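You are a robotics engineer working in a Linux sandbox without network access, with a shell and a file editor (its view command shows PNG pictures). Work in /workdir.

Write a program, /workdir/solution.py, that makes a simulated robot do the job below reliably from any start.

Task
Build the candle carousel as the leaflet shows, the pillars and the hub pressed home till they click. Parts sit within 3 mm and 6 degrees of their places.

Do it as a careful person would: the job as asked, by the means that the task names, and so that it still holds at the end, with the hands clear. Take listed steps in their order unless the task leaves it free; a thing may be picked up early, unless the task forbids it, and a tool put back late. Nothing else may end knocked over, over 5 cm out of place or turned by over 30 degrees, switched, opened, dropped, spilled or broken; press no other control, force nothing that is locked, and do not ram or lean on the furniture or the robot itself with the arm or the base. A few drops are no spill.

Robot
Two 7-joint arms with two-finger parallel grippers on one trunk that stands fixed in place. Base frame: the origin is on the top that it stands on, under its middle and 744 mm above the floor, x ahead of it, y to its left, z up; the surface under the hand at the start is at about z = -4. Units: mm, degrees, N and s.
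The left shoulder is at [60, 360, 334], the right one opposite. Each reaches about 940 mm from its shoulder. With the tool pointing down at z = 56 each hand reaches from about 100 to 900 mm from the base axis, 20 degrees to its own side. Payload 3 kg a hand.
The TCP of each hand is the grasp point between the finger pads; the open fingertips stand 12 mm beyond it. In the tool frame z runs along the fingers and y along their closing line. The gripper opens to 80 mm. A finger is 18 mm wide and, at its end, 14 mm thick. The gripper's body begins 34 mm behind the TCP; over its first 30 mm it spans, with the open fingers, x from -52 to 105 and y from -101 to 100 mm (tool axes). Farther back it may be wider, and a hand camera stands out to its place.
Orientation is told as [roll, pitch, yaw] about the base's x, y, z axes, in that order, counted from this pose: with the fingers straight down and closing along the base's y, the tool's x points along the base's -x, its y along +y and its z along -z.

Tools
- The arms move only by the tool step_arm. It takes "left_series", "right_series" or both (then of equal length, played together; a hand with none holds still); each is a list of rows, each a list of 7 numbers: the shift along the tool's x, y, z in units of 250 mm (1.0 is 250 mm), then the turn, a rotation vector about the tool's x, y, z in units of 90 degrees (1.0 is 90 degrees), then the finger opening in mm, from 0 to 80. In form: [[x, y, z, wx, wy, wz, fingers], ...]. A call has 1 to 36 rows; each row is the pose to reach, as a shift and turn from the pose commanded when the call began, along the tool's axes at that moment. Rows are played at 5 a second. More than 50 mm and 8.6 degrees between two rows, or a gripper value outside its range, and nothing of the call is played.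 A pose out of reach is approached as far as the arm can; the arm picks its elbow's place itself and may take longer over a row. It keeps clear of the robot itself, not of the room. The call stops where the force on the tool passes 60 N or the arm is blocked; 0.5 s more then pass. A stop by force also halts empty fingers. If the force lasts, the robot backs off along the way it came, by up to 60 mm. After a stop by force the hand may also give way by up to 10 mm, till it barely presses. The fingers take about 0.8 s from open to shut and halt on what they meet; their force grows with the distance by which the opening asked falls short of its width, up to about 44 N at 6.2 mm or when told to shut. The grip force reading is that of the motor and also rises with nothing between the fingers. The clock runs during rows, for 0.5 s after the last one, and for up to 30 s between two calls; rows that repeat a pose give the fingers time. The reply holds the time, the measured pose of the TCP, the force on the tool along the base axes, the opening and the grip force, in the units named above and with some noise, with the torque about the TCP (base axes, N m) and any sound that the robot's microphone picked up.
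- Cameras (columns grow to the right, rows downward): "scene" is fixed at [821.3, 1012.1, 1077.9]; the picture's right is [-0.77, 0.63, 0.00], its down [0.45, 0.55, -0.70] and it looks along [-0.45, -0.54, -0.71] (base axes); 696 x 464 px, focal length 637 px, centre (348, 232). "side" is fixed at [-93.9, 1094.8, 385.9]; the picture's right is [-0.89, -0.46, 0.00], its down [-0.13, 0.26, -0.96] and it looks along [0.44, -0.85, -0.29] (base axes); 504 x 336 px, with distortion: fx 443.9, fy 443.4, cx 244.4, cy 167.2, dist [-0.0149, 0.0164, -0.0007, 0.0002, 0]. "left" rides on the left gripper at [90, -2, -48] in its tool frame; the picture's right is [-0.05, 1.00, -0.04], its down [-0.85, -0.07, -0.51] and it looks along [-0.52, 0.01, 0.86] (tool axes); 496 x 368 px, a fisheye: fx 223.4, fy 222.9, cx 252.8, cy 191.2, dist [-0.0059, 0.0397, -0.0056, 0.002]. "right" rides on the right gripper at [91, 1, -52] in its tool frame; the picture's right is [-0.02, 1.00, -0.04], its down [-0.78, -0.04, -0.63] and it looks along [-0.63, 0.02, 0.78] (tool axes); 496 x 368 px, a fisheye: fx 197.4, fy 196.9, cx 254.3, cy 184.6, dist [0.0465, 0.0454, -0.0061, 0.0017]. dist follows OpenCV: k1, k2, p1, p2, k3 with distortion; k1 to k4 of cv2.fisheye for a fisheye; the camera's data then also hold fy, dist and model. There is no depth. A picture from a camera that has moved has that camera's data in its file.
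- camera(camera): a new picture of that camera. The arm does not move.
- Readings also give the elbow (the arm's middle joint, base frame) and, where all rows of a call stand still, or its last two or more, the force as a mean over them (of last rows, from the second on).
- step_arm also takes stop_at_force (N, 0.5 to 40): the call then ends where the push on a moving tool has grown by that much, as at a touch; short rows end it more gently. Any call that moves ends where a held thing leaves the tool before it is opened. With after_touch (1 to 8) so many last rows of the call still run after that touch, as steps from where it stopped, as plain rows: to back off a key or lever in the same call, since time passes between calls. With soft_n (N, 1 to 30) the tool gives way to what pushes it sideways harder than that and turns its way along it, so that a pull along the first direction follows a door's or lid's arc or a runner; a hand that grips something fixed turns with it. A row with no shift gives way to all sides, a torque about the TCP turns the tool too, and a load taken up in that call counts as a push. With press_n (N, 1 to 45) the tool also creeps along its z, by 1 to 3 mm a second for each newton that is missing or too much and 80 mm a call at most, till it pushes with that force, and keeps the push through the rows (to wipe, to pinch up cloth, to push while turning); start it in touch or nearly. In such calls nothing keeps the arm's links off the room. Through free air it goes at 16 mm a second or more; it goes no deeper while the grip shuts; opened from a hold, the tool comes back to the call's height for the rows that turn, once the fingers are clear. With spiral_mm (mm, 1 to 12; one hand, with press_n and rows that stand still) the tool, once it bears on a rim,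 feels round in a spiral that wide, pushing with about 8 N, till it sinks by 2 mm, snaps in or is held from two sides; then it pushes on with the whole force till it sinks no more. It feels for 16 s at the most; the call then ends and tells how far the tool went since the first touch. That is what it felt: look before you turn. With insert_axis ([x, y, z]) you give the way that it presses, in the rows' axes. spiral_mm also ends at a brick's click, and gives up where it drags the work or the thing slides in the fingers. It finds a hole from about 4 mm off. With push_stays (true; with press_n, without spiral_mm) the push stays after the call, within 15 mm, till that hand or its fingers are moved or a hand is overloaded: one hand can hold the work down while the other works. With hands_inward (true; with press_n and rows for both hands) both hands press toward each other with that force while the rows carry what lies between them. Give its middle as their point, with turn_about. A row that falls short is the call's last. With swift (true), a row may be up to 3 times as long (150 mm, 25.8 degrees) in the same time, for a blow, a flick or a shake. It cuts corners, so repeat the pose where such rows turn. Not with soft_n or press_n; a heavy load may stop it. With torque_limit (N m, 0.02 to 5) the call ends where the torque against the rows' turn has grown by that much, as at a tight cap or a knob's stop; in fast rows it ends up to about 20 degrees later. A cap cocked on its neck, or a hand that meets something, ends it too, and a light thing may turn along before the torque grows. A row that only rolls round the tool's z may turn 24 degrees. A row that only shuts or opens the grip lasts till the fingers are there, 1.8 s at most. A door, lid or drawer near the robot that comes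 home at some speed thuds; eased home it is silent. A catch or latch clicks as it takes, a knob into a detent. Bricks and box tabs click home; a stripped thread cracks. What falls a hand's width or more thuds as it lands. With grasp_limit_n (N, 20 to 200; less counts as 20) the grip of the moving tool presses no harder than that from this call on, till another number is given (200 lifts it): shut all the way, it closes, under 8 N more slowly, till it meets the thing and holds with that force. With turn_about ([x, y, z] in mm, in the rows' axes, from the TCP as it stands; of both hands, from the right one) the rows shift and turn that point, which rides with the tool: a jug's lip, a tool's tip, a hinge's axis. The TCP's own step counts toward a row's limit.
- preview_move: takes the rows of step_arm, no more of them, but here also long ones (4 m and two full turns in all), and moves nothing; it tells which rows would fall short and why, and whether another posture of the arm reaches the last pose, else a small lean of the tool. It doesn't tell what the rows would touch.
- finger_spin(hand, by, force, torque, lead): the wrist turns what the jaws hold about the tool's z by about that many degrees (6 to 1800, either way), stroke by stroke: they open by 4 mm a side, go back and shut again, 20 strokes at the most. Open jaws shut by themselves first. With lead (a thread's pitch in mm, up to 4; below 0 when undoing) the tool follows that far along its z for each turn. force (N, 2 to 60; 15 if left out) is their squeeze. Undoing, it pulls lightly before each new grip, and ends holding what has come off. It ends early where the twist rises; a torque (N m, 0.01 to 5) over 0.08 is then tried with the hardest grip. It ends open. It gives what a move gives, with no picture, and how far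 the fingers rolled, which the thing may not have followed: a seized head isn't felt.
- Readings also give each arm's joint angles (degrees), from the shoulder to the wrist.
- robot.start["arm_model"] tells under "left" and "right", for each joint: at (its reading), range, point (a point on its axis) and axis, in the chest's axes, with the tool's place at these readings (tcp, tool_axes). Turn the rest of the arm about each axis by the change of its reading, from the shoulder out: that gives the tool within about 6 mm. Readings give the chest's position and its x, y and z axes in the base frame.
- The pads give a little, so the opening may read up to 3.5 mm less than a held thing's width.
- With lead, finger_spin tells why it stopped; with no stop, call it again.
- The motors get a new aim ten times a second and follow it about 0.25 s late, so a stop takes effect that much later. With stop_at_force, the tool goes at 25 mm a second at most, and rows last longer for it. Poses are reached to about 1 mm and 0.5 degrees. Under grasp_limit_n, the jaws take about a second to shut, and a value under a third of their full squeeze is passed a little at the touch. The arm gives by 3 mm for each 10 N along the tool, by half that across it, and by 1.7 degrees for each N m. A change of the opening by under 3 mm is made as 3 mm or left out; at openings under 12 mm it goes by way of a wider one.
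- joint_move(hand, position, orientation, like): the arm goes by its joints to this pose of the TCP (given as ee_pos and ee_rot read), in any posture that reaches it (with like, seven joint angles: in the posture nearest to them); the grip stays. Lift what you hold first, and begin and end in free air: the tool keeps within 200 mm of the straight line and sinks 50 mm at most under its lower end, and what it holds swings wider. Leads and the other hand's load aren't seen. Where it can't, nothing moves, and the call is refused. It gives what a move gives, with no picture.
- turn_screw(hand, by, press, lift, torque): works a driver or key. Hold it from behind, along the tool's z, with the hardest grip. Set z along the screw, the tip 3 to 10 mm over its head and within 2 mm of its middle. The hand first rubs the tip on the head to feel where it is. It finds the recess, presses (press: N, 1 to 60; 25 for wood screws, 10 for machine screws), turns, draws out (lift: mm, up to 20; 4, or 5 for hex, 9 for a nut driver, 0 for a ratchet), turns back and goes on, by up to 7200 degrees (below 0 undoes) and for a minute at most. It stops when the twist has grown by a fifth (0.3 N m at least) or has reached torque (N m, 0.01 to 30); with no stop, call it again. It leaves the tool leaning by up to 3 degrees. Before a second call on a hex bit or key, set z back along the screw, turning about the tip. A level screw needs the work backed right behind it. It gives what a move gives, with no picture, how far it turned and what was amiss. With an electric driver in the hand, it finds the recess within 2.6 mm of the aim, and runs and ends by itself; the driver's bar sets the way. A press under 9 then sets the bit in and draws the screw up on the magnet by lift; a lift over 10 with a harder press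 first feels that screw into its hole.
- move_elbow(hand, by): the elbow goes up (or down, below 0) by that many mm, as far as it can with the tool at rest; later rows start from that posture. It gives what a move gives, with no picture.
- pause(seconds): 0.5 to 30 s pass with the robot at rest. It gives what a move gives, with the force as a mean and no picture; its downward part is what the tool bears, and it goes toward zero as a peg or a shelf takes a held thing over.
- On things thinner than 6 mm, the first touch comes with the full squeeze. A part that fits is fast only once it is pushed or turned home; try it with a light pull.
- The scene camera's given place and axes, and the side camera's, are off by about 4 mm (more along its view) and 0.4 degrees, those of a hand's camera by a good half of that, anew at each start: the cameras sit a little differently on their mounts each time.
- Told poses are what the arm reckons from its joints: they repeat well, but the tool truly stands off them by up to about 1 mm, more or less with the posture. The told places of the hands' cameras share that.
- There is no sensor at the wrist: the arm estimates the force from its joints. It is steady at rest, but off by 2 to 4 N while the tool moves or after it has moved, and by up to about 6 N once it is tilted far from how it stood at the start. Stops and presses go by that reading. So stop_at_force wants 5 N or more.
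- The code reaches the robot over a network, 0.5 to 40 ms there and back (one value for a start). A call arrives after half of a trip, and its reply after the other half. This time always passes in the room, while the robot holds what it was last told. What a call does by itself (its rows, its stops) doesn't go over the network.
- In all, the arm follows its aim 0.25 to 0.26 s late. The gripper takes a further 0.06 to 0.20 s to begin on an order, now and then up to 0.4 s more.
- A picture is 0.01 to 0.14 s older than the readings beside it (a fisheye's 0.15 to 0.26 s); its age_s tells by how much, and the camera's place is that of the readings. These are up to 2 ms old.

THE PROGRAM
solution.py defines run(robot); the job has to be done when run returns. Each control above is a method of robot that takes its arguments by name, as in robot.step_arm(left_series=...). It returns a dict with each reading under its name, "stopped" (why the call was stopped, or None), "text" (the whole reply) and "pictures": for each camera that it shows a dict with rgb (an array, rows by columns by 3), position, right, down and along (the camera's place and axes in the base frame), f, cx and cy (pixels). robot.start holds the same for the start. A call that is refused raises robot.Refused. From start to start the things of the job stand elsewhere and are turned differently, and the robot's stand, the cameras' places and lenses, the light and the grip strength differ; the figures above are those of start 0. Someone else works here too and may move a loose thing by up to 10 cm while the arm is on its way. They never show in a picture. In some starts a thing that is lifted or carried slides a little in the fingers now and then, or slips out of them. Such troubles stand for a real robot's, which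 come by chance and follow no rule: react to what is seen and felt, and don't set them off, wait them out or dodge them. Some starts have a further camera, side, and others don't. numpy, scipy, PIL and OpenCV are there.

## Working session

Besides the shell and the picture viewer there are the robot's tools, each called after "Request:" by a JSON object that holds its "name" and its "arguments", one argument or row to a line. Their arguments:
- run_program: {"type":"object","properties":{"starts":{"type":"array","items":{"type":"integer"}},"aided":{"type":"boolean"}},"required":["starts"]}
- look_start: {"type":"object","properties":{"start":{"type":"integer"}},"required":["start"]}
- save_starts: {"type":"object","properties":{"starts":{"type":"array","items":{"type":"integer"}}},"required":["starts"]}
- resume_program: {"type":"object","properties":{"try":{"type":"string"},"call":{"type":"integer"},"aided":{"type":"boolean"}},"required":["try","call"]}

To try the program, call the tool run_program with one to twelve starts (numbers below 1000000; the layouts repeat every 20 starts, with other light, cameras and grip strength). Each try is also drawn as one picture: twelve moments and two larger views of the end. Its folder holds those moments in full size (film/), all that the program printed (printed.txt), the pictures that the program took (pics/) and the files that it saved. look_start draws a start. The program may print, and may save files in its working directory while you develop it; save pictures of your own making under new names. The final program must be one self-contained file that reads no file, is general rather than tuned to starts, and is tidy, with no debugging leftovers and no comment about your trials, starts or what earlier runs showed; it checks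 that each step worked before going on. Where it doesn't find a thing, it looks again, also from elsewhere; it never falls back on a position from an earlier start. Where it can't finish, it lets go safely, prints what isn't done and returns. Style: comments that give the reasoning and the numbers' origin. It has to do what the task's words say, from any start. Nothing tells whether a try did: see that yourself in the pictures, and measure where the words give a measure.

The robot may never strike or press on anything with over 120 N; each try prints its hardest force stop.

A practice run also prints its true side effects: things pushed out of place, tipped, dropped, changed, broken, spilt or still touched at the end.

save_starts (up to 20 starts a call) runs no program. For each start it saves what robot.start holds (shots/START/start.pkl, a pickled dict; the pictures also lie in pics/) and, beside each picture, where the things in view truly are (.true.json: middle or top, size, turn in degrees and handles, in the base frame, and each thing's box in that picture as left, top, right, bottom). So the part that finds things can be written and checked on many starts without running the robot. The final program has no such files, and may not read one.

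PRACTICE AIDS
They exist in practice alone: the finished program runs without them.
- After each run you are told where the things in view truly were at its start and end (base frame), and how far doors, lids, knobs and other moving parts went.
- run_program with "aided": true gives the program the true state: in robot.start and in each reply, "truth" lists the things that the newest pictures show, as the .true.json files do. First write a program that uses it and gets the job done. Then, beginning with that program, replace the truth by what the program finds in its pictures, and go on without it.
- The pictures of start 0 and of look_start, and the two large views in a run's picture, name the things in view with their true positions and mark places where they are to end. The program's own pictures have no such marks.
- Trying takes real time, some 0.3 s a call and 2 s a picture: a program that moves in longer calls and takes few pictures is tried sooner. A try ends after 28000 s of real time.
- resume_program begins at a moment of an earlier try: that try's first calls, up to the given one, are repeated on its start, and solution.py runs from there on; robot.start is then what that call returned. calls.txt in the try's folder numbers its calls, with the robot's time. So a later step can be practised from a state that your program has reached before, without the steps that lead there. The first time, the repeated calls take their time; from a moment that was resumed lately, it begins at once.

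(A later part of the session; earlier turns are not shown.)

```bash
cd /workdir && cat > /tmp/e.py <<'E'
import sys; sys.path.insert(0,'/workdir/dev')
from ed import *
span('f_','\ndef likely_places',None,'''def likely_places(shape, views, stances, centre, span):
    """Poses within span (x, y) of centre at which the views show the shape's paints, the likeliest first.

    Each of the stances, poses over the origin, is tried at every point of a 3 mm grid.
    """
    step = 3.0 if shape.radius < 200 else 9.0
    cores = np.array([apply(stance, [point for point, _ in shape.core]) for stance in stances])
    xs, ys = (np.arange(-half, half, step) for half in span + np.abs(cores[..., :2]).max((0, 1)))
    cells = (grid(xs, ys, [0]) + vec(*centre[:2], 0)).reshape(len(xs), -1, 3)
    levels, paints = 5 * np.round(cores[..., 2] / 5), np.array([paint for _, paint in shape.core])
    layers = {}  # how much of a paint the views show over each cell, at one level
    for level in np.unique(levels):
        wanted = np.unique(paints[(levels == level).any(0)])
        amounts, weights = 0, 0.05
        for view in views:
            pixels = view.pixels(cells + level * UP)
            weight = view.shows(pixels) * (300 / norm(cells - view.eye)) ** 4  # near views count most
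            amounts += weight * np.array([View.sample(view.patches(paint), pixels) for paint in wanted])
            weights += weight
        layers.update({(level, paint): np.float32(amount / weights) for paint, amount in zip(wanted, amounts)})
    best, which = np.zeros(cells.shape[:2]), np.zeros(cells.shape[:2], int)
    for index, core in enumerate(cores):
        score = sum(np.roll(layers[level, paint], (round(-x / step), round(-y / step)), (0, 1))
                    for (x, y, _), level, paint in zip(core, levels[index], paints))
        which[score > best] = index
        best = np.maximum(best, score)
    peaks = (best == ndimage.maximum_filter(best, 7)) & (best > 0.1 * len(shape.core))
    peaks &= (np.abs(cells[..., :2] - centre[:2]) < span).all(-1)
    return [shifted(stances[which[peaks][k]], cells[peaks][k]) for k in np.argsort(-best[peaks])[:200]]
''')
sub('g_','def search(self, kind, views, centre, radius,','def search(self, kind, views, centre, span,')
sub('g_','self.stances(kind), centre, radius):','self.stances(kind), centre, span):')
sub('g_','(vec(350, 0, 0), 760)','(vec(360, 0, 0), (280, 780))')
E
cat > dev/t16.py <<'E'
import sys,resource,time
from replay import replay
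G=replay(sys.argv[1],int(sys.argv[2]),own=sys.argv[3]=='own',quiet=sys.argv[3]=='own')
print('MB',resource.getrusage(resource.RUSAGE_SELF).ru_maxrss/1024,'cpu',time.process_time())
E
python3 /tmp/e.py; cd dev; python3 t16.py 019_start8 30 own;  python3 t16.py 019_start8 30 new | cut -c1-150
```

```text
MB 1431.61328125 cpu 34.460134686
[29 34s]   search base [[393.0, -52.0, 0.0]] 0.9s
[29 34s]   adopt [394.3 -53.9  -4.3] lean 0.0 yaw -2.5 scale 0.9862 [array([2.4, 1.7, 6.9]), array([ 0.9, -2.3, -3.2])] | true mid-mine [-0.3 -0.1 -9.
[29 34s]   adopt [395.3 -53.7  -4.7] lean 0.0 yaw -2.4 scale 0.987 [array([2.4, 1.7, 6.9]), array([ 0.8, -1.8, -2.8])] | true mid-mine [-1.3 -0.3 -9.3
[29 34s]   search disc [[279.0, 226.0, 0.0]] 1.0s
[29 34s]   search crown [[423.0, -309.0, 12.0]] 0.4s
[29 34s]   search hub [[243.0, -283.0, -2.0]] 0.5s
[29 34s]   search vane [[428.0, -389.0, 8.0], [279.0, -382.0, 8.0], [378.0, -386.0, 9.0], [329.0, -384.0, 9.0], [477.0, -391.0, 8.0], [230.0, -380.0, 
[29 34s]   search pillar [[482.0, 415.0, 2.0], [479.0, 312.0, 1.0], [480.0, 364.0, 1.0]] 1.7s
[29 34s]   search tree [[279.0, 390.0, -0.0]] 0.5s
[29 34s]   search candle [[362.0, 364.0, -1.0], [362.0, 306.0, -0.0], [384.0, 260.0, -0.0]] 0.8s
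[29 34s]   search toadstool [[248.0, 428.0, -2.0]] 2.2s
[29 34s]   search bell [[221.0, 338.0, -1.0]] 0.7s
[29 34s]   search spindle [[476.0, 210.0, 1.0]] 2.0s
[29 34s]   search leaflet [[553.0, -34.0, -1.0]] 0.6s
MB 255.04296875 cpu 15.965297524
```

```bash
cd /workdir && dev/pr.sh 019_start5 'PICK candle' 50 | cut -c1-170; python3 dev/calls.py 019_start5 left 364 368 | cut -c1-330
```

```text
[298 411s] PICK candle left [374. 177. 53.] yaw -48 tilt 20 cost 0.1 q [ 32. 5. 0. 150. -8. 44. -9.] cpu 73
[304 420s] sight candle agr 0.87 n 27 d [ 0.2 -0.2 -0.2] rot [ 0. -0. 0.] | true mid-mine [ 0.3 0.4 -0.2] foot -1.0 tilt 0 yaw 5.0
[306 423s] feel False miss [-0. -0.3 -0.4] dF [-0.1 0.5 -0.7]
[308 424s] sight candle agr 0.94 n 74 d [ 0.4 -0.1 -0. ] rot [-0.1 0.1 0. ] | true mid-mine [-0.2 0.5 -0.2] foot -1.0 tilt 0 yaw 5.0
[314 429s] width 13.0 exp 13.2
[314 429s] PLACE candle left [ 370. -110. 69.] yaw -55 tilt 20 cost 1.7 q [ 56. 31. 0. 107. 1. 62. 1.] cpu 73
[319 436s] held candle agr 0.92 n 56 tcp [-0. 0.8 -0. ] rot [0.1 0.1 1.2] foot [0. 0.3 0. ] w 13.0 | true mid-mine [ 0.4 0.7 -0.8] foot 56.0 tilt 1 yaw -3.0
[319 436s] sight base agr 0.95 n 437 d [-0. 0.3 0. ] rot [ 0. 0. -0.] | true mid-mine [-0.5 -0.4 -8.2] foot -5.0 tilt 0 yaw -109.0
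[325 440s] held candle agr 0.93 n 56 tcp [-0. 0. 0.1] rot [0. 0.1 0.1] foot [ 0. -0. 0.1] w 13.0 | true mid-mine [ 0.2 0.2 -0.1] foot 39.0 tilt 0 yaw -2.0
[325 440s] sight base agr 0.95 n 906 d [ 0. -0.1 0.1] rot [ 0. 0. -0.] | true mid-mine [-0.5 -0.2 -8.2] foot -5.0 tilt 0 yaw -109.0
[330 445s] >> step_arm stopped in row 5 (left hand): the force on the tool changed by as much as was asked; the commanded pose now lies on the row's line, as far along as
[330 445s] feel True miss [ 0.3 -0.5 11.8] dF [-1. 0.2 -1.1]
[331 446s] !! candle: it stopped 10.3 mm above its place
[331 446s] PLACE candle left [413. 14. 70.] yaw 66 tilt 20 cost 1.5 q [ 44. 14. -1. 139. 45. 28. 69.] cpu 74
[336 453s] held candle agr 0.93 n 56 tcp [-0. 0.2 0.1] rot [ 0. -0.2 0.2] foot [-0.2 0.1 0. ] w 13.0 | true mid-mine [-0.7 -0.4 0.1] foot 56.0 tilt 0 yaw 118.0
[336 453s] sight base agr 0.96 n 426 d [0.1 0.3 0. ] rot [ 0. 0. -0.] | true mid-mine [-0.6 -0.5 -8.2] foot -5.0 tilt 0 yaw -109.0
[342 458s] held candle agr 0.88 n 56 tcp [-0.1 -0.1 -0.1] rot [-0. 0.3 -0.3] foot [ 0.2 0. -0. ] w 13.0 | true mid-mine [ 0.3 -0.1 -0.7] foot 39.0 tilt 0 yaw 118.0
[342 458s] sight base agr 0.97 n 891 d [ 0. -0.1 0. ] rot [-0. 0. 0.] | true mid-mine [-0.6 -0.4 -8.3] foot -5.0 tilt 0 yaw -109.0
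[347 463s] feel False miss [0.2 0.3 0.5] dF [-0.1 -0.8 3.6]
[351 466s] sight base agr 0.96 n 418 d [-0. -0.1 0. ] rot [ 0. 0. -0.] | true mid-mine [-0.6 -0.3 -8.3] foot -5.0 tilt 0 yaw -109.0
[351 466s] check candle agr 0.88 n 32 in seat [-0.4 0.1 -0.2] lean 0.6 yaw 72.0 | true mid-mine [ 0.2 -0.6 -1.2] foot 15.0 tilt 0 yaw 117.0
[351 466s] PICK candle left [390. 249. 54.] yaw -108 tilt 20 cost 0.6 q [ 19. -1. 3. 161. -45. 29. -46.] cpu 75
[357 475s] sight candle agr 0.80 n 27 d [0.1 0.8 0.2] rot [-0. -0. 0.] | true mid-mine [ 0.2 -0.8 -1. ] foot -1.0 tilt 0 yaw 83.0
[359 477s] feel False miss [0.5 0.1 0.4] dF [-1.1 -1.3 0.5]
[361 478s] sight candle agr 0.90 n 74 d [ 0.1 -0.2 -0.2] rot [0.1 0.1 0. ] | true mid-mine [-0.1 -0.5 -0.9] foot -1.0 tilt 0 yaw 83.0
[367 484s] width 13.0 exp 13.2
[367 484s] PLACE candle left [284. -11. 69.] yaw -175 tilt 20 cost 1.2 q [ 57. 7. 1. 150. -55. 22. -66.] cpu 75
[368 486s] >> step_arm stopped in row 3 (left hand): the held thing left the tool; the commanded pose is now the measured one []
[368 486s] !! candle: the candle left the fingers
 1793, in _
<run_path>.Slipped: the candle left the fingers
During handling of the above exception, another exception occurred:
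Traceback (most recent call last):
<run_path>.Failed: lost
364 step_ 389.5 250.1 54.3 F -0.8 -0.2 0.7 w 29.2 q 18 10 1 158 -58 24 -33 [0.2, -1.1, -0.4]
365 step_ 390.6 249.5 52.6 F -1.3 -0.6 0.8 w 29.2 q 18 10 1 157 -58 24 -33 [-0.6, 0.8, 0.5]
366 step_ 390.5 249.5 52.6 F -1.0 -0.8 0.9 w 13.0 q 18 10 0 157 -59 23 -32 [0.0, 0.0, 0.0]
367 step_ 389.7 249.1 83.0 F -1.0 0.9 -0.1 w 13.0 q 18 3 2 160 -51 26 -40 [10.2, 0.2, -28.2]
368 step_ 390.3 248.5 203.3 F -0.1 -0.4 1.1 w 0.0 q 22 -20 3 162 -27 45 -62 [40.6, 0.5, -113.2] stopped in row 3 (left hand): the held thing left the tool; the commanded pose is now the measured one
```

```bash
cd /workdir; cat > dev/t17.py <<'E'
"why no plan: t17.py run n"
import sys,collections
from snapl import load
G,b=load(sys.argv[1],int(sys.argv[2])); globals().update({k:v for k,v in G.items() if k!='print'})
S=[]; old=Stand.__init__
def init(s,arm,subject,grasp,opening,*a,**k): old(s,arm,subject,grasp,opening,*a,**k); s.opening=opening; S.append(s)
Stand.__init__=init
seats=next(filter(None,map(b.open_seats,STEPS)))
t=time.process_time()
try: m=b.next_move(seats); print('plan',m.cost,[(e.arm.name,e.tool[:3,3].round(),e.posture.round(),round(np.degrees(np.arcsin(e.tool[2,0])))) for e in (m.pick,m.place) if e])
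except Failed as e: print(e)
print('cpu',time.process_time()-t)
R=collections.defaultdict(list)
for s in S: R[s.arm.name,type(s.subject).__name__,round(np.degrees(np.arcsin(s.grasp[2,0])))].append(s)
if len(sys.argv)<4:
  for k,v in sorted(R.items()):
    ok=[s for s in v if s.cost<np.inf]
    print(k,v[0].tool[:3,3].round(),len(v),'fit',len(ok),'posture',sum(s.posture is not None for s in ok[:60]),'best gap %.1f'%max(s.arm.gap(s.arm.hand(s.opening),s.tool,s.balls) for s in v))
E
cd dev; python3 t17.py 019_start4 550;  python3 t17.py 019_start8 545 | grep Thing; python3 t17.py 019_start0 265
```

```text
no hand can take it to its place
cpu 0.5266255
('left', 'Seat', -15) [306. -30. 237.] 12 fit 12 posture 11 best gap 27.3
('left', 'Seat', 0) [306. -30. 237.] 6 fit 6 posture 5 best gap 29.7
('left', 'Seat', 15) [306. -30. 237.] 6 fit 6 posture 6 best gap 27.3
('left', 'Seat', 25) [306. -30. 237.] 6 fit 6 posture 6 best gap 26.5
('left', 'Thing', -15) [ 259. -359.   33.] 12 fit 3 posture 0 best gap 17.1
('left', 'Thing', 0) [ 259. -359.   33.] 12 fit 1 posture 0 best gap 16.3
('left', 'Thing', 15) [ 259. -359.   33.] 12 fit 1 posture 0 best gap 6.9
('left', 'Thing', 25) [ 259. -359.   33.] 12 fit 1 posture 0 best gap 16.7
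('right', 'Seat', -15) [306. -30. 237.] 12 fit 12 posture 10 best gap 27.3
('right', 'Seat', 15) [306. -30. 237.] 12 fit 12 posture 12 best gap 27.3
('right', 'Seat', 25) [306. -30. 237.] 12 fit 12 posture 11 best gap 26.5
('right', 'Thing', -15) [ 259. -359.   33.] 12 fit 6 posture 0 best gap 17.1
('right', 'Thing', 0) [ 259. -359.   33.] 12 fit 0 posture 0 best gap 18.5
('right', 'Thing', 15) [ 259. -359.   33.] 12 fit 6 posture 0 best gap 17.1
('right', 'Thing', 25) [ 259. -359.   33.] 12 fit 7 posture 0 best gap 16.7
('left', 'Thing', -15) [ 241. -283.   32.] 12 fit 3 posture 0 best gap 19.3
('left', 'Thing', 0) [ 241. -283.   32.] 12 fit 2 posture 0 best gap 15.3
('left', 'Thing', 15) [ 241. -283.   32.] 12 fit 1 posture 0 best gap 3.3
('left', 'Thing', 25) [ 241. -283.   32.] 12 fit 3 posture 0 best gap 15.7
('right', 'Thing', -15) [ 241. -283.   32.] 12 fit 6 posture 0 best gap 19.3
('right', 'Thing', 0) [ 241. -283.   32.] 12 fit 0 posture 0 best gap 20.7
('right', 'Thing', 15) [ 241. -283.   32.] 12 fit 6 posture 0 best gap 19.3
('right', 'Thing', 25) [ 241. -283.   32.] 12 fit 7 posture 0 best gap 18.9
no hand can take it to its place
cpu 0.09045812500000006
('left', 'Seat', 50) [330. 190.  96.] 60 fit 4 posture 0 best gap 5.3
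```

```bash
cd /workdir && grep -h 'PICK\|PLACE' runs/019_start0/printed.txt | tail -5 | cut -c1-150; grep -h 'toadstool' runs/019_start5/printed.txt runs/019_start10/printed.txt| grep 'PICK\|PLACE\|!!' | cut -c1-150; python3 dev/calls.py 019_start5 right 226 229 | cut -c1-330;  python3 dev/calls.py 019_start10 right 188 195 | cut -c1-330; grep -h 'candle' runs/019_start10/printed.txt| grep 'PICK\|PLACE\|!!\|check' | cut -c1-190; python3 dev/calls.py 019_start10 right 295 298 | cut -c1-330;python3 dev/calls.py 019_start10 left 295 298 | cut -c1-330
```

```text
[178 238s] PICK toadstool left [204. 581.  39.] yaw 54 tilt 20 cost 0.0 q [-57.  -4.   0. 167.  -2.  37.  -1.] cpu 56
[195 264s] PLACE toadstool left [371. 152.  87.] yaw -39 tilt 20 cost 4.5 q [ 34.   4.   0. 147.  -1.  49.  -3.] cpu 57
[216 285s] PICK bell left [304. 544.  39.] yaw 120 tilt 20 cost 0.6 q [-36.  -3.  -4. 166.  47.  27.  37.] cpu 61
[230 304s] PLACE bell left [385. 206.  87.] yaw 70 tilt 17 cost 3.6 q [ 24.  -4.  -1. 160.  36.  30.  61.] cpu 62
[250 323s] PICK tree left [226. 485.  49.] yaw 90 tilt 50 cost 0.3 q [-55.   2.  -2. 163.  28.  63.   9.] cpu 69
[221 298s] PICK toadstool right [250. 289.  39.] yaw -66 tilt 20 cost 1.7 q [ 81.  37.  -7. 107.  41.  26. 106.] cpu 58
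[229 320s] !! toadstool: the right arm stopped: out of reach
[229 320s] PICK toadstool right [250. 289.  39.] yaw 18 tilt 20 cost 7.5 q [70. 47.  0. 83. 17. 64. 42.] cpu 63
[244 344s] PLACE toadstool right [326. -23.  89.] yaw 124 tilt 20 cost 5.1 q [ 56.   8.   1. 143. -27.  43. -46.] cpu 64
[191 273s] !! toadstool: the right arm stopped: out of reach
[191 273s] PICK toadstool right [252. 279.  44.] yaw -66 tilt 20 cost 1.1 q [ 79.  35.  -6. 109.  41.  25. 105.] cpu 61
[193 279s] !! toadstool: joint_move was refused: it found no way there; nothing moved
[256 356s] PICK toadstool right [252. 279.  44.] yaw -36 tilt 25 cost 2.8 q [ 69.  37.   1. 103.  39.  39.  75.] cpu 78
[272 382s] PLACE toadstool right [313. -26.  95.] yaw -108 tilt 24 cost 8.4 q [   5.    8.   32.  159.  -58.  -11. -158.] cpu 78
226 joint 595.8 -305.4 406.3 F 1.8 -0.1 1.4 w 43.7 q 8 -7 -6 118 14 65 57 
227 joint 297.7 270.8 289.6 F 0.1 -1.1 0.2 w 43.7 q 83 18 -18 105 28 47 115 
228 step_ 259.5 284.2 199.3 F -0.6 -0.6 0.5 w 43.7 q 83 26 -13 108 33 36 113 [-35.0, -36.9, 200.1] right hand out of reach, approached as far as the arm can: row 5 (row 5: the arm would meet the other arm; short by 11.0 mm and 0.0 degrees)
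229 pause 259.6 284.1 199.5 F -0.5 -0.5 0.5 w 43.7 q 83 26 -13 108 33 36 113 
188 joint 692.1 -288.0 458.6 F 0.0 0.2 -0.1 w 39.7 q 10 10 -10 89 21 77 58 
189 joint 361.1 328.8 172.9 F 0.4 0.6 0.5 w 39.7 q 87 43 -28 88 45 43 116 
190 step_ 344.6 330.3 153.1 F -0.1 1.4 0.0 w 39.7 q 88 44 -26 90 46 41 115 [-13.1, -47.2, 80.2] right hand out of reach, approached as far as the arm can: row 2 (row 2: the arm would meet the other arm; short by 26.0 mm and 0.0 degrees)
191 pause 344.7 330.3 153.1 F -0.1 1.5 0.1 w 39.7 q 88 44 -26 90 46 41 115 
192 step_ 344.7 330.3 153.0 F -0.2 1.4 0.1 w 43.7 q 88 44 -26 90 46 41 115 [0.0, 0.0, 0.0]
193 joint_move it found no way there; nothing moved
194 step_ 344.7 330.3 153.0 F -0.2 1.5 0.2 w 39.7 q 88 44 -26 90 46 41 115 [0.0, 0.0, 0.0]
195 joint 308.3 351.3 92.9 F 0.0 1.0 0.7 w 39.7 q 68 50 0 81 26 43 98 
[293 410s] PICK candle right [401. 208.  60.] yaw -168 tilt 20 cost 1.1 q [  61.   33.   -1.  110.  -32.   27. -104.] cpu 82
[297 418s] !! candle: joint_move was refused: it found no way there; nothing moved
[297 418s] PICK candle left [401. 208.  60.] yaw -12 tilt 20 cost 0.1 q [ 23.   6.  -0. 148.   5.  46.   7.] cpu 83
[316 441s] PLACE candle left [326. -69.  75.] yaw -48 tilt 20 cost 0.4 q [ 57.  22.  -0. 121.   4.  57.   6.] cpu 83
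[333 458s]   check candle agr 0.90 n 31 in seat [ 0.1 -0.2 -0.2] lean 0.4 yaw 36.0 | true mid-mine [ 0.2  0.3 -1.3] foot 21.0 tilt 0 yaw 87.0
[333 458s] PICK candle left [411. 276.  59.] yaw -108 tilt 20 cost 0.7 q [ 13.  -1.   2. 160. -46.  28. -50.] cpu 84
[349 474s] PLACE candle left [231.  19.  76.] yaw -168 tilt 20 cost 1.6 q [ 63.  -0.   2. 158. -50.  26. -57.] cpu 84
[369 494s]   check candle agr 0.91 n 31 in seat [-0.1 -0.  -0.2] lean 0.1 yaw 132.0 | true mid-mine [ 0.3  0.4 -0.3] foot 22.0 tilt 0 yaw -61.0
[369 494s] PICK candle right [412. 322.  58.] yaw -168 tilt 25 cost 8.1 q [  66.   49.   -1.   83.  -32.   38. -103.] cpu 85
[388 521s] PLACE candle right [355.  59.  75.] yaw 24 tilt 25 cost 0.3 q [ 51.  25.  -0. 117.  13.  62.  19.] cpu 86
[404 537s]   check candle agr 0.88 n 29 in seat [ 0.2  0.  -0. ] lean 0.6 yaw 144.0 | true mid-mine [ 0.2 -0.5  1.7] foot 24.0 tilt 0 yaw 102.0
295 step_ 312.2 -28.7 459.1 F 0.0 1.4 1.2 w 29.6 q -71 59 137 141 -42 66 -166 [130.9, 5.7, -291.7]
296 joint 276.9 118.6 147.1 F -1.6 1.1 1.4 w 29.6 q -6 42 70 126 -35 50 -138 
297 joint_move it found no way there; nothing moved
298 step_ 276.5 118.9 227.3 F -1.0 0.0 2.0 w 29.6 q -14 37 82 124 -28 59 -140 [-13.6, -13.9, -77.5]
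295 step_ 239.8 689.8 470.1 F -1.8 -1.9 -0.4 w 21.0 q -60 -33 -1 130 0 82 -1 
296 joint 239.8 689.8 470.1 F -1.4 -1.4 -0.6 w 21.0 q -60 -33 -1 130 0 82 -1 
297 joint_move it found no way there; nothing moved
298 step_ 239.9 689.8 470.0 F -1.5 -1.3 -0.8 w 21.0 q -60 -33 -1 130 0 83 -1 
```

```bash
cd /workdir && dev/pr.sh 019_start10 '^.369 ' 18 | cut -c1-170; python3 dev/calls.py 019_start10 right 398 403 | cut -c1-230; grep adopt runs/019_start10/printed.txt | cut -c1-200; cat > dev/t18.py <<'E'
from snapl import load
G,b=load('019_start10',191); globals().update({k:v for k,v in G.items() if k!='print'})
a=b.arms[1]; B=a.surroundings(); B=B[B[:,3]>30]
for q in ((88,44,-26,90,46,41,115),(83,26,-13,108,33,36,113)):
    L=a.links(vec(*q)); d=cdist(L[:,:3],B[:,:3])-L[:,3:]-B[:,3]; i,j=np.unravel_index(d.argmin(),d.shape); print(d.min(1).round(),L[i].round(),B[j].round(), a.room(a.chain.forward(vec(*q))[0],B))
E
cd dev; python3 t18.py
```

```text
[369 494s] sight base agr 0.95 n 409 d [0.1 0.1 0. ] rot [-0. 0. 0.] | true mid-mine [ 0.8 -0.2 -7.5] foot 0.0 tilt 0 yaw -102.0
[369 494s] check candle agr 0.91 n 31 in seat [-0.1 -0. -0.2] lean 0.1 yaw 132.0 | true mid-mine [ 0.3 0.4 -0.3] foot 22.0 tilt 0 yaw -61.0
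[369 494s] PICK candle right [412. 322. 58.] yaw -168 tilt 25 cost 8.1 q [ 66. 49. -1. 83. -32. 38. -103.] cpu 85
[378 511s] sight candle agr 0.86 n 25 d [-1. -0. -0.1] rot [ 0.1 -0. -0. ] | true mid-mine [ 1. 0.5 -0.6] foot 5.0 tilt 0 yaw -91.0
[380 514s] feel False miss [-0.9 0.5 0.6] dF [1.2 0.1 0.2]
[382 515s] sight candle agr 0.93 n 68 d [-0.4 -0.1 -0.6] rot [ 0.1 -0. 0. ] | true mid-mine [1.4 0.6 0. ] foot 5.0 tilt 0 yaw -91.0
[388 521s] width 12.9 exp 13.1
[388 521s] PLACE candle right [355. 59. 75.] yaw 24 tilt 25 cost 0.3 q [ 51. 25. -0. 117. 13. 62. 19.] cpu 86
[393 528s] held candle agr 0.93 n 51 tcp [ 0.3 -0.1 0.2] rot [-0. 0.4 -0.1] foot [ 0.7 -0.1 0.3] w 12.9 | true mid-mine [-0.9 -0.7 0.3] foot 62.0 tilt 0 yaw 102.0
[393 528s] sight base agr 0.92 n 406 d [ 0.4 0.2 -0. ] rot [ 0. 0. -0.2] | true mid-mine [ 0.3 -0.4 -7.5] foot 0.0 tilt 0 yaw -102.0
[396 530s] held candle agr 0.93 n 51 tcp [ 0.1 0. -0. ] rot [ 0. -0.1 0.1] foot [ 0. -0. -0.1] w 12.9 | true mid-mine [-1. -0.3 -0. ] foot 45.0 tilt 0 yaw 101.0
[396 530s] sight base agr 0.92 n 831 d [0. 0. 0.] rot [0. 0. 0.] | true mid-mine [ 0.3 -0.4 -7.6] foot 0.0 tilt 0 yaw -102.0
[400 534s] >> step_arm stopped in row 8 (right hand): the force on the tool changed by as much as was asked; the commanded pose now lies on the row's line, as far along a
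[400 534s] feel True miss [0.7 0.4 2.9] dF [-1. 0.5 1.3]
[404 537s] sight base agr 0.91 n 399 d [-0.1 0.2 -0. ] rot [ 0. 0. -0.] | true mid-mine [ 0.5 -0.6 -7.5] foot 0.0 tilt 0 yaw -102.0
[404 537s] check candle agr 0.88 n 29 in seat [ 0.2 0. -0. ] lean 0.6 yaw 144.0 | true mid-mine [ 0.2 -0.5 1.7] foot 24.0 tilt 0 yaw 102.0
[404 537s] PICK pillar left [481. 373. 145.] yaw -24 tilt 0 cost 0.2 q [ -2. -10. -0. 151. 0. 40. -26.] cpu 87
[411 548s] sight pillar agr 0.92 n 75 d [-0.7 0.1 -0.3] rot [ 0.1 0. -0. ] 
398 step_ 354.9 59.7 91.6 F -2.0 0.0 1.8 w 12.9 q 52 27 0 117 14 59 18 [0.4, 0.0, -0.0]
399 step_ 356.1 59.7 91.6 F -2.2 0.0 1.4 w 12.9 q 52 27 0 117 13 59 18 [-0.8, -0.3, -0.6]
400 step_ 356.4 60.1 76.4 F -3.2 0.5 2.7 w 12.9 q 52 29 0 117 14 57 18 [-7.3, 0.1, 16.5] stopped in row 8 (right hand): the force on the tool changed by as much as was asked; the commanded pose now lies on the row's line, as far a
401 step_ 356.4 60.1 76.3 F -3.1 0.4 2.1 w 28.9 q 52 29 0 117 14 57 18 [0.0, 0.0, 0.0]
402 step_ 355.6 59.5 121.9 F -2.0 -0.4 0.7 w 28.9 q 51 24 0 117 13 62 19 [18.8, 0.2, -40.9]
403 pause 355.6 59.7 121.6 F -1.9 -0.3 0.8 w 28.9 q 51 24 0 117 13 62 19 
[28 33s]   adopt [305.5   2.1   2. ] lean 0.0 yaw 18.1 scale 0.9346 [array([ 1.7,  0.9, -4.3]), array([ 1. , -0.4,  0.1])] | true mid-mine [-1.5  0.9 -8.4] foot 0.0 tilt 0 yaw -102.0
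[28 33s]   adopt [305.5   4.1   3.7] lean 0.0 yaw 18.1 scale 0.9321 [array([ 1.7,  0.9, -4.3]), array([1. , 0.1, 0.5])] | true mid-mine [ -1.5  -1.1 -10. ] foot 0.0 tilt 0 yaw -102.0
[43 82s]   adopt [304.3   3.5   1.3] lean 0.0 yaw 18.0 scale 0.9379 [array([ 1.7,  0.9, -4.3]), array([1.5, 0.4, 0.3])] | true mid-mine [-0.3 -0.5 -7.9] foot 0.0 tilt 0 yaw -102.0
[43 82s]   adopt [304.3   3.5   1.3] lean 0.0 yaw 18.0 scale 0.938 [array([ 1.7,  0.9, -4.3]), array([1.5, 0.4, 0.3])] | true mid-mine [-0.3 -0.5 -7.8] foot 0.0 tilt 0 yaw -102.0
[62 112s]   adopt [304.2   3.1   1. ] lean 0.0 yaw 18.2 scale 0.9387 [array([ 1.2,  1.2, -4.4]), array([1.5, 0.4, 0.3])] | true mid-mine [-0.2 -0.1 -7.5] foot 0.0 tilt 0 yaw -102.0
[62 112s]   adopt [304.2   3.1   0.9] lean 0.0 yaw 18.2 scale 0.9393 [array([ 1.2,  1.2, -4.4]), array([1.5, 0.4, 0.3])] | true mid-mine [-0.2 -0.1 -7.5] foot 0.0 tilt 0 yaw -102.0
[110.  45. 127. 100. 129. 150. 122.] [284. 211. 329.  75.] [ 60. 360. 334. 150.] 60.884344287519866
[142.  43. 124.  68. 166. 162. 151.] [231. 158. 380.  75.] [ 60. 360. 334. 150.] 19.70632208640785
```

```bash
cd /workdir/dev && cat > t19.py <<'E'
from snapl import load
import glob
G,b=load('019_start10',191); globals().update({k:v for k,v in G.items() if k!='print'})
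for f in sorted(glob.glob('/workdir/runs/01[3-9]*/log.pkl')):
    R=[]
    for n,k,o in pickle.load(open(f,'rb')):
        if isinstance(o,dict) and 'left_ee_pos' in o:
            for a in b.arms:
                q=vec(*o[a.name+'_joint angles']); L=a.links(q); R.append((round(norm(L[1,:3]-a.other.chain.shoulder)),a.name,(L[1,:3]-a.other.chain.shoulder).round().tolist(),q.round().tolist(),'other arm' in o['text']))
    print(f[14:25],min(R),[r for r in R if r[-1] and r[0]<400])
E
python3 t19.py | cut -c1-260
```

```text
013_start2/ (269, 'right', [175.0, -177.0, -102.0], [58.0, 47.0, 17.0, 100.0, 20.0, 23.0, 105.0], False) []
014_start2/ (269, 'right', [187.0, -191.0, -29.0], [46.0, 40.0, 30.0, 104.0, 3.0, 26.0, 119.0], False) [(269, 'right', [187.0, -191.0, -29.0], [46.0, 40.0, 30.0, 104.0, 3.0, 26.0, 119.0], True)]
015_start2/ (461, 'left', [177.0, 426.0, -3.0], [53.0, 4.0, 6.0, 151.0, -40.0, 33.0, -51.0], False) []
016_start2/ (291, 'left', [248.0, 150.0, 30.0], [54.0, 40.0, 17.0, 87.0, -12.0, 46.0, -196.0], False) []
017_start2/ (765, 'left', [344.0, 682.0, 49.0], [7.0, -4.0, -1.0, 150.0, -0.0, 34.0, -6.0], False) []
018_start2/ (293, 'left', [213.0, 186.0, -77.0], [50.0, 45.0, 22.0, 100.0, -15.0, 18.0, -192.0], False) []
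019_start0/ (354, 'right', [251.0, -250.0, 17.0], [59.0, 26.0, 3.0, 112.0, -2.0, 42.0, -87.0], False) []
019_start10 (273, 'right', [228.0, -150.0, 1.0], [88.0, 44.0, -26.0, 90.0, 46.0, 41.0, 115.0], True) [(273, 'right', [228.0, -150.0, 1.0], [88.0, 44.0, -26.0, 90.0, 46.0, 41.0, 115.0], True)]
019_start4/ (274, 'right', [213.0, -150.0, 86.0], [60.0, 33.0, 12.0, 90.0, -8.0, 129.0, 0.0], False) []
019_start5/ (267, 'right', [168.0, -202.0, 49.0], [83.0, 26.0, -13.0, 108.0, 33.0, 36.0, 113.0], False) [(267, 'right', [168.0, -202.0, 49.0], [83.0, 26.0, -13.0, 108.0, 33.0, 36.0, 113.0], True)]
019_start8/ (289, 'right', [188.0, -215.0, -46.0], [70.0, 34.0, 0.0, 110.0, 0.0, 36.0, 0.0], False) []
```

```bash
cd /workdir
cat > /tmp/e.py <<'E'
import sys; sys.path.insert(0,'/workdir/dev')
from ed import *
# ---- vision
sub('f_','class Sighting:','''def hunt(shape, views, guess, doubt, about, others=()):
    """A random search for the pose whose outline lies best on edges; it brings a Sighting within reach."""
    draws = np.random.default_rng(0).normal(size=(5, 400, 6)) * doubt
    for share, changes in zip((1, 0.8, 0.6, 0.4, 0.2), draws):
        poses = np.array([guess, *(nudged(guess, share * change, about) for change in changes)])
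        score = sum(Outline(view, shape, guess, others).scores(poses, 1 + 2 * share, 60)[0] for view in views)
        guess = poses[np.argmax(score)]
    return guess


class Sighting:''')
# ---- shapes
sub('d_','''    def creases(self''','''    @cached_property
    def rests(self):
        """The directions, at least 20 degrees apart, that point down when the shape has come to rest on a floor."""
        mesh, found = ConvexHull(self.skin), []
        planes = mesh.equations
        heights = -(planes[:, :3] @ self.skin.mean(0) + planes[:, 3])
        # It rests where a small turn to any side would raise its middle.
        for k in np.argsort(heights):
            if heights[k] <= heights[planes[:, :3] @ planes[k, :3] > 0.94].min():
                foot = self.skin.mean(0) + (heights[k] - 0.3) * planes[k, :3]
                if (planes[:, :3] @ foot + planes[:, 3]).max() < 0 and all(planes[k, :3] @ down < 0.94 for down in found):
                    found.append(planes[k, :3])
        return found

    def creases(self''')
# ---- world
sub('g_','''        self.doubts = 0 ''','''        self.lost = False  # it has left the pose that is kept here
        self.doubts = 0 ''')
span('g_','    def rides_on','def nearest','''    @property
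    def is_lost(self):
        return self.lost or (isinstance(self.parent, Thing) and self.parent.is_lost)

    @property
    def skin(self):
        return apply(self.pose, self.shape.skin)


''')
sub('g_','''        self.unknown = TALLEST  # up to this height over the table there may be things that aren't known
        self.resize(0.96)
''','''        self.surveyed = False
        self.resize(0.96)

    @property
    def floor(self):
        """Up to this height there may be things that aren't known."""
        tops = [thing.skin[:, 2].max() for thing in self.things if thing.is_lost]
        return max([self.table + (TRAY_FLOOR if self.surveyed else TALLEST), *tops])
''')
sub('g_','''        """The things that no hand holds."""
        return [thing for thing in self.things
                if thing not in without and (thing.parent is None or isinstance(thing.parent, Thing))]''','''        """The things whose places are known and that no hand holds."""
        return [thing for thing in self.things if thing not in without and not thing.is_lost
                and (thing.parent is None or isinstance(thing.parent, Thing))]''')
span('g_','    def sight_loose','    def is_free','''    def tumbles(self, kind):
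        """The poses, over the origin, in which it may lie after a fall: on the table, on a rack or across its edge."""
        shape, poses = self.shapes[kind], []
        rests = shape.rests if kind in ("vane", "crown") else {round(3 * down[2]): down for down in shape.rests}.values()
        for down, (slope, ground) in product(rests, ((0, 3), (0, 14), (0, RACK_TOP), (-1, 3), (1, 3), (-2, 3), (2, 3))):
            axes = turn_onto(down + 1e-6, -UP)
            length = axes[:, 0 if kind == "vane" else 2]
            axes = turn(unit(np.cross(length + 1e-3, UP)) * slope * min(550 / shape.radius, 15)) @ axes
            height = self.table + ground - (shape.skin @ axes[2]).min()
            poses += [pose(UP * height, turn(UP * yaw) @ axes) @ pose(-shape.middle) for yaw in range(0, 360, 6)]
            poses[-60:] = [shifted(T, UP * (axes[2] @ shape.middle)) for T in poses[-60:]]
        return poses

    def is_fallen(self, kind, T):
        return kind not in ("base", "leaflet") and (lean_of(T) > 7 or abs(T[2, 3] - self.stances(kind)[0][2, 3]) > 7)

    def sight_loose(self, kind, views, guess, without=(), reach=5.0):
        shape = self.shapes[kind]
        middle = apply(guess, shape.middle)
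        lean = 3 if kind in ("spindle", "vane") else 0.5
        doubt, others = (6, 6, 2, lean, lean, 10 * (kind in PERIODS)), self.solids(without)
        if kind == "crown" or self.is_fallen(kind, guess):  # the crown often lies askew on its rests
            doubt, reach = (6, 6, 6, 8, 8, 10), 1.6 * reach
        elif kind in RACKED:
            others.append((RACK, pose((*guess[:2, 3], self.table))))
        elif kind == "leaflet":
            doubt, reach = (15, 15, 3, 1, 1, 6), 3 * reach
        elif kind == "base":
            doubt = (6, 6, 3, 0, 0, 10)
        views = nearest(views, middle, 6 if kind == "leaflet" else 3)
        return Sighting([(shape, np.eye(4))], views, guess, doubt, others, pose(middle), reach=reach)

''')
span('g_','    def search(self','''            seen = self.sight_loose(kind, views, guess, without)
            if 0.3''','''    def search(self, kind, views, centre, span, count=1, fallen=False):
        """Up to count sightings, near centre, of things of this kind that aren't known yet."""
        shape, found, tried = self.shapes[kind], [], 0
        for guess in likely_places(shape, views, self.tumbles(kind) if fallen else self.stances(kind), centre, span):
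            if not self.is_free(shape, guess):
                continue
            if fallen:
                middle = apply(guess, shape.middle)
                guess = hunt(shape, nearest(views, middle), guess, (4, 4, 4, 6, 6, 6), pose(middle), self.solids())
''')
s=open('/workdir/src/g_world.py').read()
i=s.index('    def search(self'); j=s.index('    def add_missing')
s=s[:i]+s[i:j].replace(', without)',')').replace('return [seen.pose for seen in found[:count]]','return found[:count]')+s[j:]
s=s.replace('[Thing(kind, self.shapes[kind], T) for T in self.search(kind, views, *area, missing)]','[Thing(kind, self.shapes[kind], seen.pose)\n                                for seen in self.search(kind, views, *area, missing)]')
s=s.replace('(vec(360, 0, 0), (280, 780))','TABLE').replace('SEEN = 0.55','TABLE = vec(360, 0, 0), (280, 780)  # middle and half sides of what the arms can reach\nSEEN = 0.55').replace("# The leaflet stands behind the base; the parts lie anywhere within the arms' reach.","# The leaflet stands behind the base.")
open('/workdir/src/g_world.py','w').write(s)
# ---- arm
span('h_','''        # The thinnest part''','        return reply\n\n    @property\n    def held','''        thing = self.held
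        # The thinnest part, the spindle, reads 3.5 mm or more.
        if thing and self.width < 2:
            thing.attach(None)
            thing.pose, thing.lost = upright((*thing.middle[:2], self.world.table + TRAY_FLOOR)), True
            raise Slipped(f"the {thing.kind} left the fingers")
''')
span('h_','''        self.expect_free(self.line(path, speed))''','    def settle','''        self.expect_arrival(self.line(path, speed), np.reshape(path, (-1, 4, 4))[-1])

    def expect_arrival(self, reply, goal):
        if reply["stopped"] or norm((goal - self.pose)[:3, 3]) > 6:
            self.call("pause", seconds=1)  # emptied fingers need this long to show it
            raise Failed(f"the {self.name} arm stopped: {reply['stopped'] or 'out of reach'}")

    def feel(self, goal, speed=25.0):
        """A slow straight move that ends at a touch; tells by how many mm it fell short.

        The force reading is off by up to 4 N in motion, so a touch counts only if it comes again in its place.
        """
        for _ in range(4):
            before = self.pose
            if not self.line(goal, speed, stop_at_force=7)["stopped"] or norm((self.pose - before)[:3, 3]) < 1.5:
                break
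        return norm((goal - self.pose)[:3, 3])

''')
span('h_','''        """How far a shape at T stays from the balls and above''','    def is_clear','''        """How far a shape at T stays from the balls, up to 30 mm."""
        near = balls[norm(balls[:, :3] - apply(T, shape.middle)) - balls[:, 3] < shape.radius + 30]
        centres, big = apply(inverse(T), near[:, :3]), near[:, 3] > 30
        distance = shape.distance(centres)
        if big.any():  # that bound is too low so far from the shape
            distance[big] = cdist(centres[big], shape.skin).min(1)
        return (distance - near[:, 3]).min(initial=30)

    def link_gap(self, joints, balls):
        links = self.links(joints)
        gaps = (cdist(links[:, :3], balls[:, :3]) - balls[:, 3]).min(1)
        return min((np.minimum(gaps, links[:, 2] - self.world.table) - links[:, 3]).min(),
                   norm(links[1, :3] - self.other.chain.shoulder) - WRIST_BERTH)

    def room(self, tool, balls):
        """How far the hand and what it holds stay from the balls and above what isn't known."""
        riders = [(self.hand(self.width), tool)] + ([(self.held.shape, tool @ self.held.local)] if self.held else [])
        return min(min(self.gap(shape, T, balls), apply(T, shape.skin)[:, 2].min() - self.world.floor)
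                   for shape, T in riders)

''')
sub('h_','TRAVEL_GAP = 22','WRIST_BERTH = 270  # nor a wrist to the other shoulder\nTRAVEL_GAP = 22')
sub('h_','''                if self.chain.is_easy(higher) and all(self.room(between(path[-1], T, share), balls) > min(8, needed)
                                                      for share in ((0.33, 0.67, 1) if out else (1,))):
''','''                if (self.chain.is_easy(higher) and self.link_gap(higher, balls) > min(0, self.link_gap(joints, balls))
                        and all(self.room(between(path[-1], T, share), balls) > min(8, needed)
                                for share in ((0.33, 0.67, 1) if out else (1,)))):
''')
# ---- plan
span('i_','''        self.tool = subject.pose @ grasp
''','''            # The pictures place''','''        self.tool, self.cost, hand = subject.pose @ grasp, np.inf, arm.hand(opening)
        loose = isinstance(subject, Thing) and not subject.seat
        if loose:  # a part that lies flat is taken with the very tips, which just clear its ground
            sunk = subject.skin[:, 2].min() + 1 - apply(self.tool, hand.skin)[:, 2].min()
            if sunk > 13:
                return
            self.tool = shifted(self.tool, UP * max(sunk, 0))
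            self.grasp = inverse(subject.pose) @ self.tool
        wrist = apply(self.tool, (0, 0, -215)) - arm.chain.shoulder
        if norm(wrist[:2]) > 200 and norm(wrist) < 800:
            body = apply(self.tool, hand.skin[hand.skin[:, 2] < -30])
            clutter = arm.world.table + (RACK_TOP if loose else RIM_TOP)
            gap = min(arm.gap(hand, self.tool, balls), body[:, 2].min() - clutter)
''')
sub('i_','''        return max(self.posture[3] - 160, 0) / 3 + max(abs(self.posture[4]) - 50, 0) / 12''','''        _, _, swing, fold, twist, bend, _ = self.posture
        return np.maximum((abs(swing) - 15, fold - 160, abs(twist) - 50, 10 - bend), 0) @ (0.2, 0.3, 0.1, 0.3)''')
sub('i_','a folded elbow or a twisted forearm leaves','a swung or folded elbow, a twisted or straight wrist leave')
sub('i_','''    for rank, tilt in enumerate(grip.tilts[:1] if holder else grip.tilts):''','''    tilts = grip.tilts + (LEVEL if any(lean_of(thing.pose) > 20 for thing in things) else ())
    for rank, tilt in enumerate(tilts[:1] if holder else tilts):''')
sub('i_','GRIPS = {','LEVEL = (60, -50, 70, -60, 80, -70, 90, -80, -90)  # for a part that has fallen over\nGRIPS = {')
sub('i_','(0, 15, -15, 25))','STEEP)')
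# ---- survey
sub('j_','world.unknown = TRAY_FLOOR\n        for arm','world.surveyed = True\n        for arm')
span('j_','''        for thing in gone:''','    def watch','''        for thing in gone:
            print(f"the {thing.kind} is not where it was")
            thing.lost = True
        self.find_lost(arm)
        return bool(gone)

''')
span('j_','    def find_again',None,'''    def find_lost(self, arm):
        """Seeks each lost thing around its last place, from more and more sides, and then all over the table."""
        for thing in [thing for thing in self.world.things if thing.lost]:
            views, last = [], thing.middle
            for sides, span in (((-50, 50), 150), ((0, 100), 250)):
                views += arm.look_around(last, sides=sides)
                if views and self.locate(thing, views, last, span):
                    break
            else:
                for x in (350, 230, 480):
                    views += self.sweep(arm, x) + self.sweep(arm.other, x)
                    if self.locate(thing, views, *TABLE):
                        break
                else:
                    raise Failed(f"the {thing.kind} was not found again")

    def locate(self, thing, views, centre, span):
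        """Tells whether the views show the lost thing, standing or fallen."""
        found = self.world.search(thing.kind, views, centre, span)
        if thing.kind not in ("base", "leaflet") and not (found and found[0].agreement > 0.8):
            found += self.world.search(thing.kind, views, centre, span, fallen=True)
        if found:
            T = max(found, key=lambda seen: seen.agreement).pose
            if thing.kind == "base":  # of the turns that look alike, the nearest keeps the mounted parts right
                T = T @ upright((0, 0, 0), -120 * round((bearing(T[:3, 0]) - bearing(thing.pose[:3, 0])) / 120))
                T[2, 3] = self.world.table
            thing.doubts += norm(T[:3, 3] - thing.pose[:3, 3]) < 5
            thing.pose, thing.lost = T, False
        return bool(found)
''')
# ---- build
span('k_','    def build(self','    def sight(self','''    def build(self):
        setbacks = 0
        while seats := next(filter(None, map(self.open_seats, STEPS)), None):
            try:
                self.lookout.find_lost(self.arm)
                if self.arm.held and setbacks % 4 == 3:  # a fresh grip may do better
                    self.put_back()
                if self.advance(seats) in seats:
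                    setbacks = 0
            except Failed as failure:
                print(f"{seats[0].kind}: {failure}")
                setbacks += 1
                if setbacks > PATIENCE or str(failure).endswith("not found again"):
                    raise

    def next_move(self, seats):
        world, moves = self.world, []
        held = [arm.held for arm in self.arms if arm.held]
        # The sockets are free till the pillars come: a part can stand on one to be gripped anew.
        sockets = [pose(polar(PILLAR_RING, angle, 39.5) * world.scale) for angle in (90, 210, 330)]
        for kind in sorted({thing.kind for thing in held or seats}):
            things = held or [thing for thing in world.all(kind) if thing.seat not in self.seats.values()]
            goals = [seat for seat in seats if seat.kind == kind]
            stages = [Seat(kind, world.the("base"), socket, 0, 60) for socket in sockets]
            if kind != "disc":
                move = plan_move(world, self.arms, things, goals, GRIPS[kind], self.failures)
                if kind in SPOTS and not things[0].staged and not (move.place and move.place.cost < 20):
                    move = plan_move(world, self.arms, things, stages, GRIPS[kind], self.failures)
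            elif things[0].seat or (held and self.source.grip is SIDE_GRIP):
                move = plan_move(world, self.arms, things, goals, SIDE_GRIP, self.failures)
            else:  # on the tray the hand can't get low enough for the side grip
                move = plan_move(world, self.arms, things, stages, GRIPS[kind], self.failures)
            moves += [move] if move.place else []
        if not moves:
            raise Failed("no hand can take it to its place")
        # Of the figures, the one with the least room goes first, while the disc is still bare.
        return max(moves, key=lambda move: move.place.cost + (move.cost - 3 * move.pick.cost if move.pick else 0))

    def advance(self, seats):
        """Picks up the next part, or puts the held one down; returns that part or its seat."""
        move = self.next_move(seats)
        stand, action = (move.pick, self.pick) if move.pick else (move.place, self.place)
        self.arm = stand.arm
        try:
            self.arm.other.park()
            action(stand, move.grip)
        except Failed as failure:
            if not isinstance(failure, (Changed, Slipped)):
                self.failures.append(stand.tool)
            raise
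        return stand.subject

''')
sub('k_','''        self.seats = {}
''','''        self.seats = {}
        self.arm, self.source = left, None  # the arm at work, and where it took its part from
''')
sub('k_','''

class Builder:''','''PATIENCE = 9  # setbacks with one part before the job is given up

Source = namedtuple("Source", "grip posture pose seat")


class Builder:''')
sub('g_','''        self.doubts = 0 ''','''        self.staged = False  # it has been put down once to be gripped anew
        self.doubts = 0 ''')
span('k_','    def sight_held','    def place(self','''    def sight_held(self, arm, view):
        """Corrects the part's pose in the fingers."""
        thing, others = arm.held, self.world.solids()

        def fit(guess):
            return Sighting([(thing.shape, np.eye(4))], [view], guess, (1, 0.7, 1, 0.7, 1.5, 4), others, np.eye(4),
                            in_hand=True)

        seen = fit(thing.local)
        if seen.agreement < 0.85 or norm((seen.pose - thing.local)[:3, 3]) > 1.5:
            # It may have slid or turned, but only between the flat pads.
            slid = inverse(view.tool) @ hunt(thing.shape, [view], view.tool @ seen.pose, (3, 0, 4, 0, 6, 0), view.tool, others)
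            seen = max(seen, fit(slid), key=lambda other: other.agreement + 0.02 * (other is seen))
        if seen.agreement < 0.45:
            raise Failed(f"the {thing.kind} does not show in the fingers as it was taken")
        thing.local = seen.pose
        view.load = [(thing.shape, view.tool @ thing.local)]
        return seen

    def pick(self, stand, grip):
        arm, thing = stand.arm, stand.subject
        arm.grip(grip.opening)
        arm.travel(stand.posture)
        views = [self.lookout.watch(arm)]
        self.sight(thing, views)
        goal, above = thing.pose @ stand.grasp, arm.pose
        stand.confirm(goal)
        arm.move(shifted(goal, 0.7 * (above - stand.tool)[:3, 3]))
        if arm.feel(goal) > 3:
            arm.move(above)
            raise Failed("the fingers touched something on their way down")
        views.append(arm.look())
        self.sight(thing, views)
        arm.settle(thing.pose @ stand.grasp)
        arm.grip(0)
        # Under the full squeeze the pads give by up to 3.5 mm.
        if not -5 < arm.width - grip.width * self.world.scale < 2 or arm.width < 2:
            width = arm.width
            arm.grip(grip.opening)
            arm.move(above)
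            raise Failed(f"the fingers shut to {width:.1f} mm")
        self.source = Source(grip, stand.posture, thing.pose, thing.seat)
        way_out = thing.pose[:3, 2] if lean_of(thing.pose) < 7 else UP
        thing.attach(arm)
        arm.move(shifted(arm.pose, way_out * (30 if thing.kind in RACKED else 8)), 50)

    def put_back(self):
        """Sets the held part down where it was taken from."""
        arm, thing, (grip, posture, T, seat) = self.arm, self.arm.held, self.source
        arm.travel(posture)
        above = arm.pose
        arm.settle(shifted(T, UP * (30 if thing.kind in RACKED else 8)), thing.local)
        arm.feel(T @ inverse(thing.local), 12)
        thing.attach(seat and seat.owner, seat)
        arm.grip(grip.opening)
        arm.move(above)

''')
sub('k_','''inverse(thing.local), speed):''','''inverse(thing.local), speed) > 3:''')
span('k_','''        short = (inverse(seat.pose)''','''        thing.attach(seat.owner, seat)''','''        if seat.height_of(thing) < seat.depth - 3 and (thing.kind in TIGHT or seat.height_of(thing) > 1.5):
            self.press(arm, seat)
        if seat.height_of(thing) > 2.5 and not arm.heard & CLICKS:
            short = seat.height_of(thing)
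            arm.move(shifted(above, 10 * UP), 50)
            raise Failed(f"it stopped {short:.1f} mm above its place")
        if thing.kind in CLICKING and not arm.heard & CLICKS:
            self.unclicked.append(thing)
        thing.staged = not seat.depth
''')
sub('k_','''        self.seats = {}
''','''        self.seats, self.unclicked = {}, []
''')
sub('k_','CLICKS = {','TIGHT = ("candle", *CLICKING)\nCLICKS = {')
span('k_','    def press(self','def run(','''    def press(self, arm, seat):
        """Presses the held part home. The arm gives way, so that a step of 3 mm adds only some 7 N."""
        thing, start, rest, aim = arm.held, arm.pose, arm.force, arm.pose
        most = 50 if thing.kind in TIGHT else 14  # no fit needs more than 42 N
        for _ in range(16):
            # Each step also undoes the arm's giving way sideways, which would tilt the part.
            before, goal = arm.pose, pose((*start[:2, 3], arm.pose[2, 3] - 3), start[:3, :3])
            if arm.heard & CLICKS:
                break
            if arm.line(goal)["stopped"]:
                return  # the robot has backed off by itself
            aim, force = aim @ inverse(before) @ goal, norm(arm.force - rest)
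            on_its_floor = force > 16 and (before - arm.pose)[2, 3] < 0.4 and seat.height_of(thing) < 0.7
            if force > most or (on_its_floor and thing.kind not in CLICKING):
                break
        arm.line(arm.pose @ inverse(aim) @ arm.pose)  # the aim comes back to where the tool is


''')
sub('i_','''        return self.owner.pose @ self.local
''','''        return self.owner.pose @ self.local

    def height_of(self, thing):
        return (inverse(self.pose) @ thing.pose)[2, 3]
''')
H='/workdir/dev/hooks.py'
sub(H,"    for a in s.arms: a.heard=set()","""    for o,d in [(s,dict(arm=([a for a in s.arms if a.held]+s.arms)[0],source=None,unclicked=[])),(s.world,dict(surveyed=True))]+[(t,dict(lost=False,staged=False)) for t in s.world.things]:
        for k,v in d.items(): o.__dict__.setdefault(k,v)""")
sub(H,"[T[:3,3].round().tolist() for T in r]","k,[(P(S.pose),round(float(S.agreement),2)) if s.surveyed else S.pose[:3,3].round().tolist() for S in r]")
sub(H,"D('  feel',r,","D('  feel',")
E
python3 /tmp/e.py; python3 dev/build.py; cat > dev/t20.py <<'E'
from lab import *
w=World()
for k in COUNTS:
    if k not in('base','leaflet'):
        R=w.shapes[k].rests; T=w.tumbles(k); print(k,len(R),sorted({round(float(d[2]),2) for d in R}) if k!='vane' else np.round(R,2).tolist(),len(T),apply(T[75],w.shapes[k].middle),apply(T[75],w.shapes[k].skin)[:,2].min())
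E
cd dev; python3 t20.py
```

```text
1966 lines
disc 8 [-1.0, 0.85, 1.0] 840 [ 0.    0.   26.56] 10.0
crown 6 [-1.0, -0.0, 1.0] 2520 [ 0.    0.   20.08] 10.0
hub 22 [-1.0, -0.72, -0.0, 1.0] 1680 [ 0.    0.   28.82] 10.0
vane 7 [[0.0, -0.8, 0.6], [0.0, -0.19, 0.98], [-0.11, 0.99, -0.1], [0.13, -0.5, 0.86], [-0.13, -0.99, -0.0], [0.24, 0.49, -0.84], [-1.0, -0.0, -0.0]] 2940 [ 0.    0.   22.22] 10.000000000000004
pillar 10 [-1.0, 0.0, 1.0] 1260 [ 0.    0.   17.94] 10.0
tree 11 [-1.0, 0.18, 0.19, 0.2] 840 [ 0.    0.   19.87] 10.000000000000002
candle 8 [-1.0, -0.0, 1.0] 1260 [ 0.    0.   15.78] 10.0
toadstool 16 [-1.0, -0.1, -0.09, -0.08, 1.0] 1260 [ 0.    0.   22.37] 10.000000000000002
bell 12 [-1.0, 0.21, 0.24, 1.0] 1260 [ 0.    0.   20.62] 9.999999999999998
spindle 6 [0.02] 420 [ 0.    0.   14.32] 10.0
```

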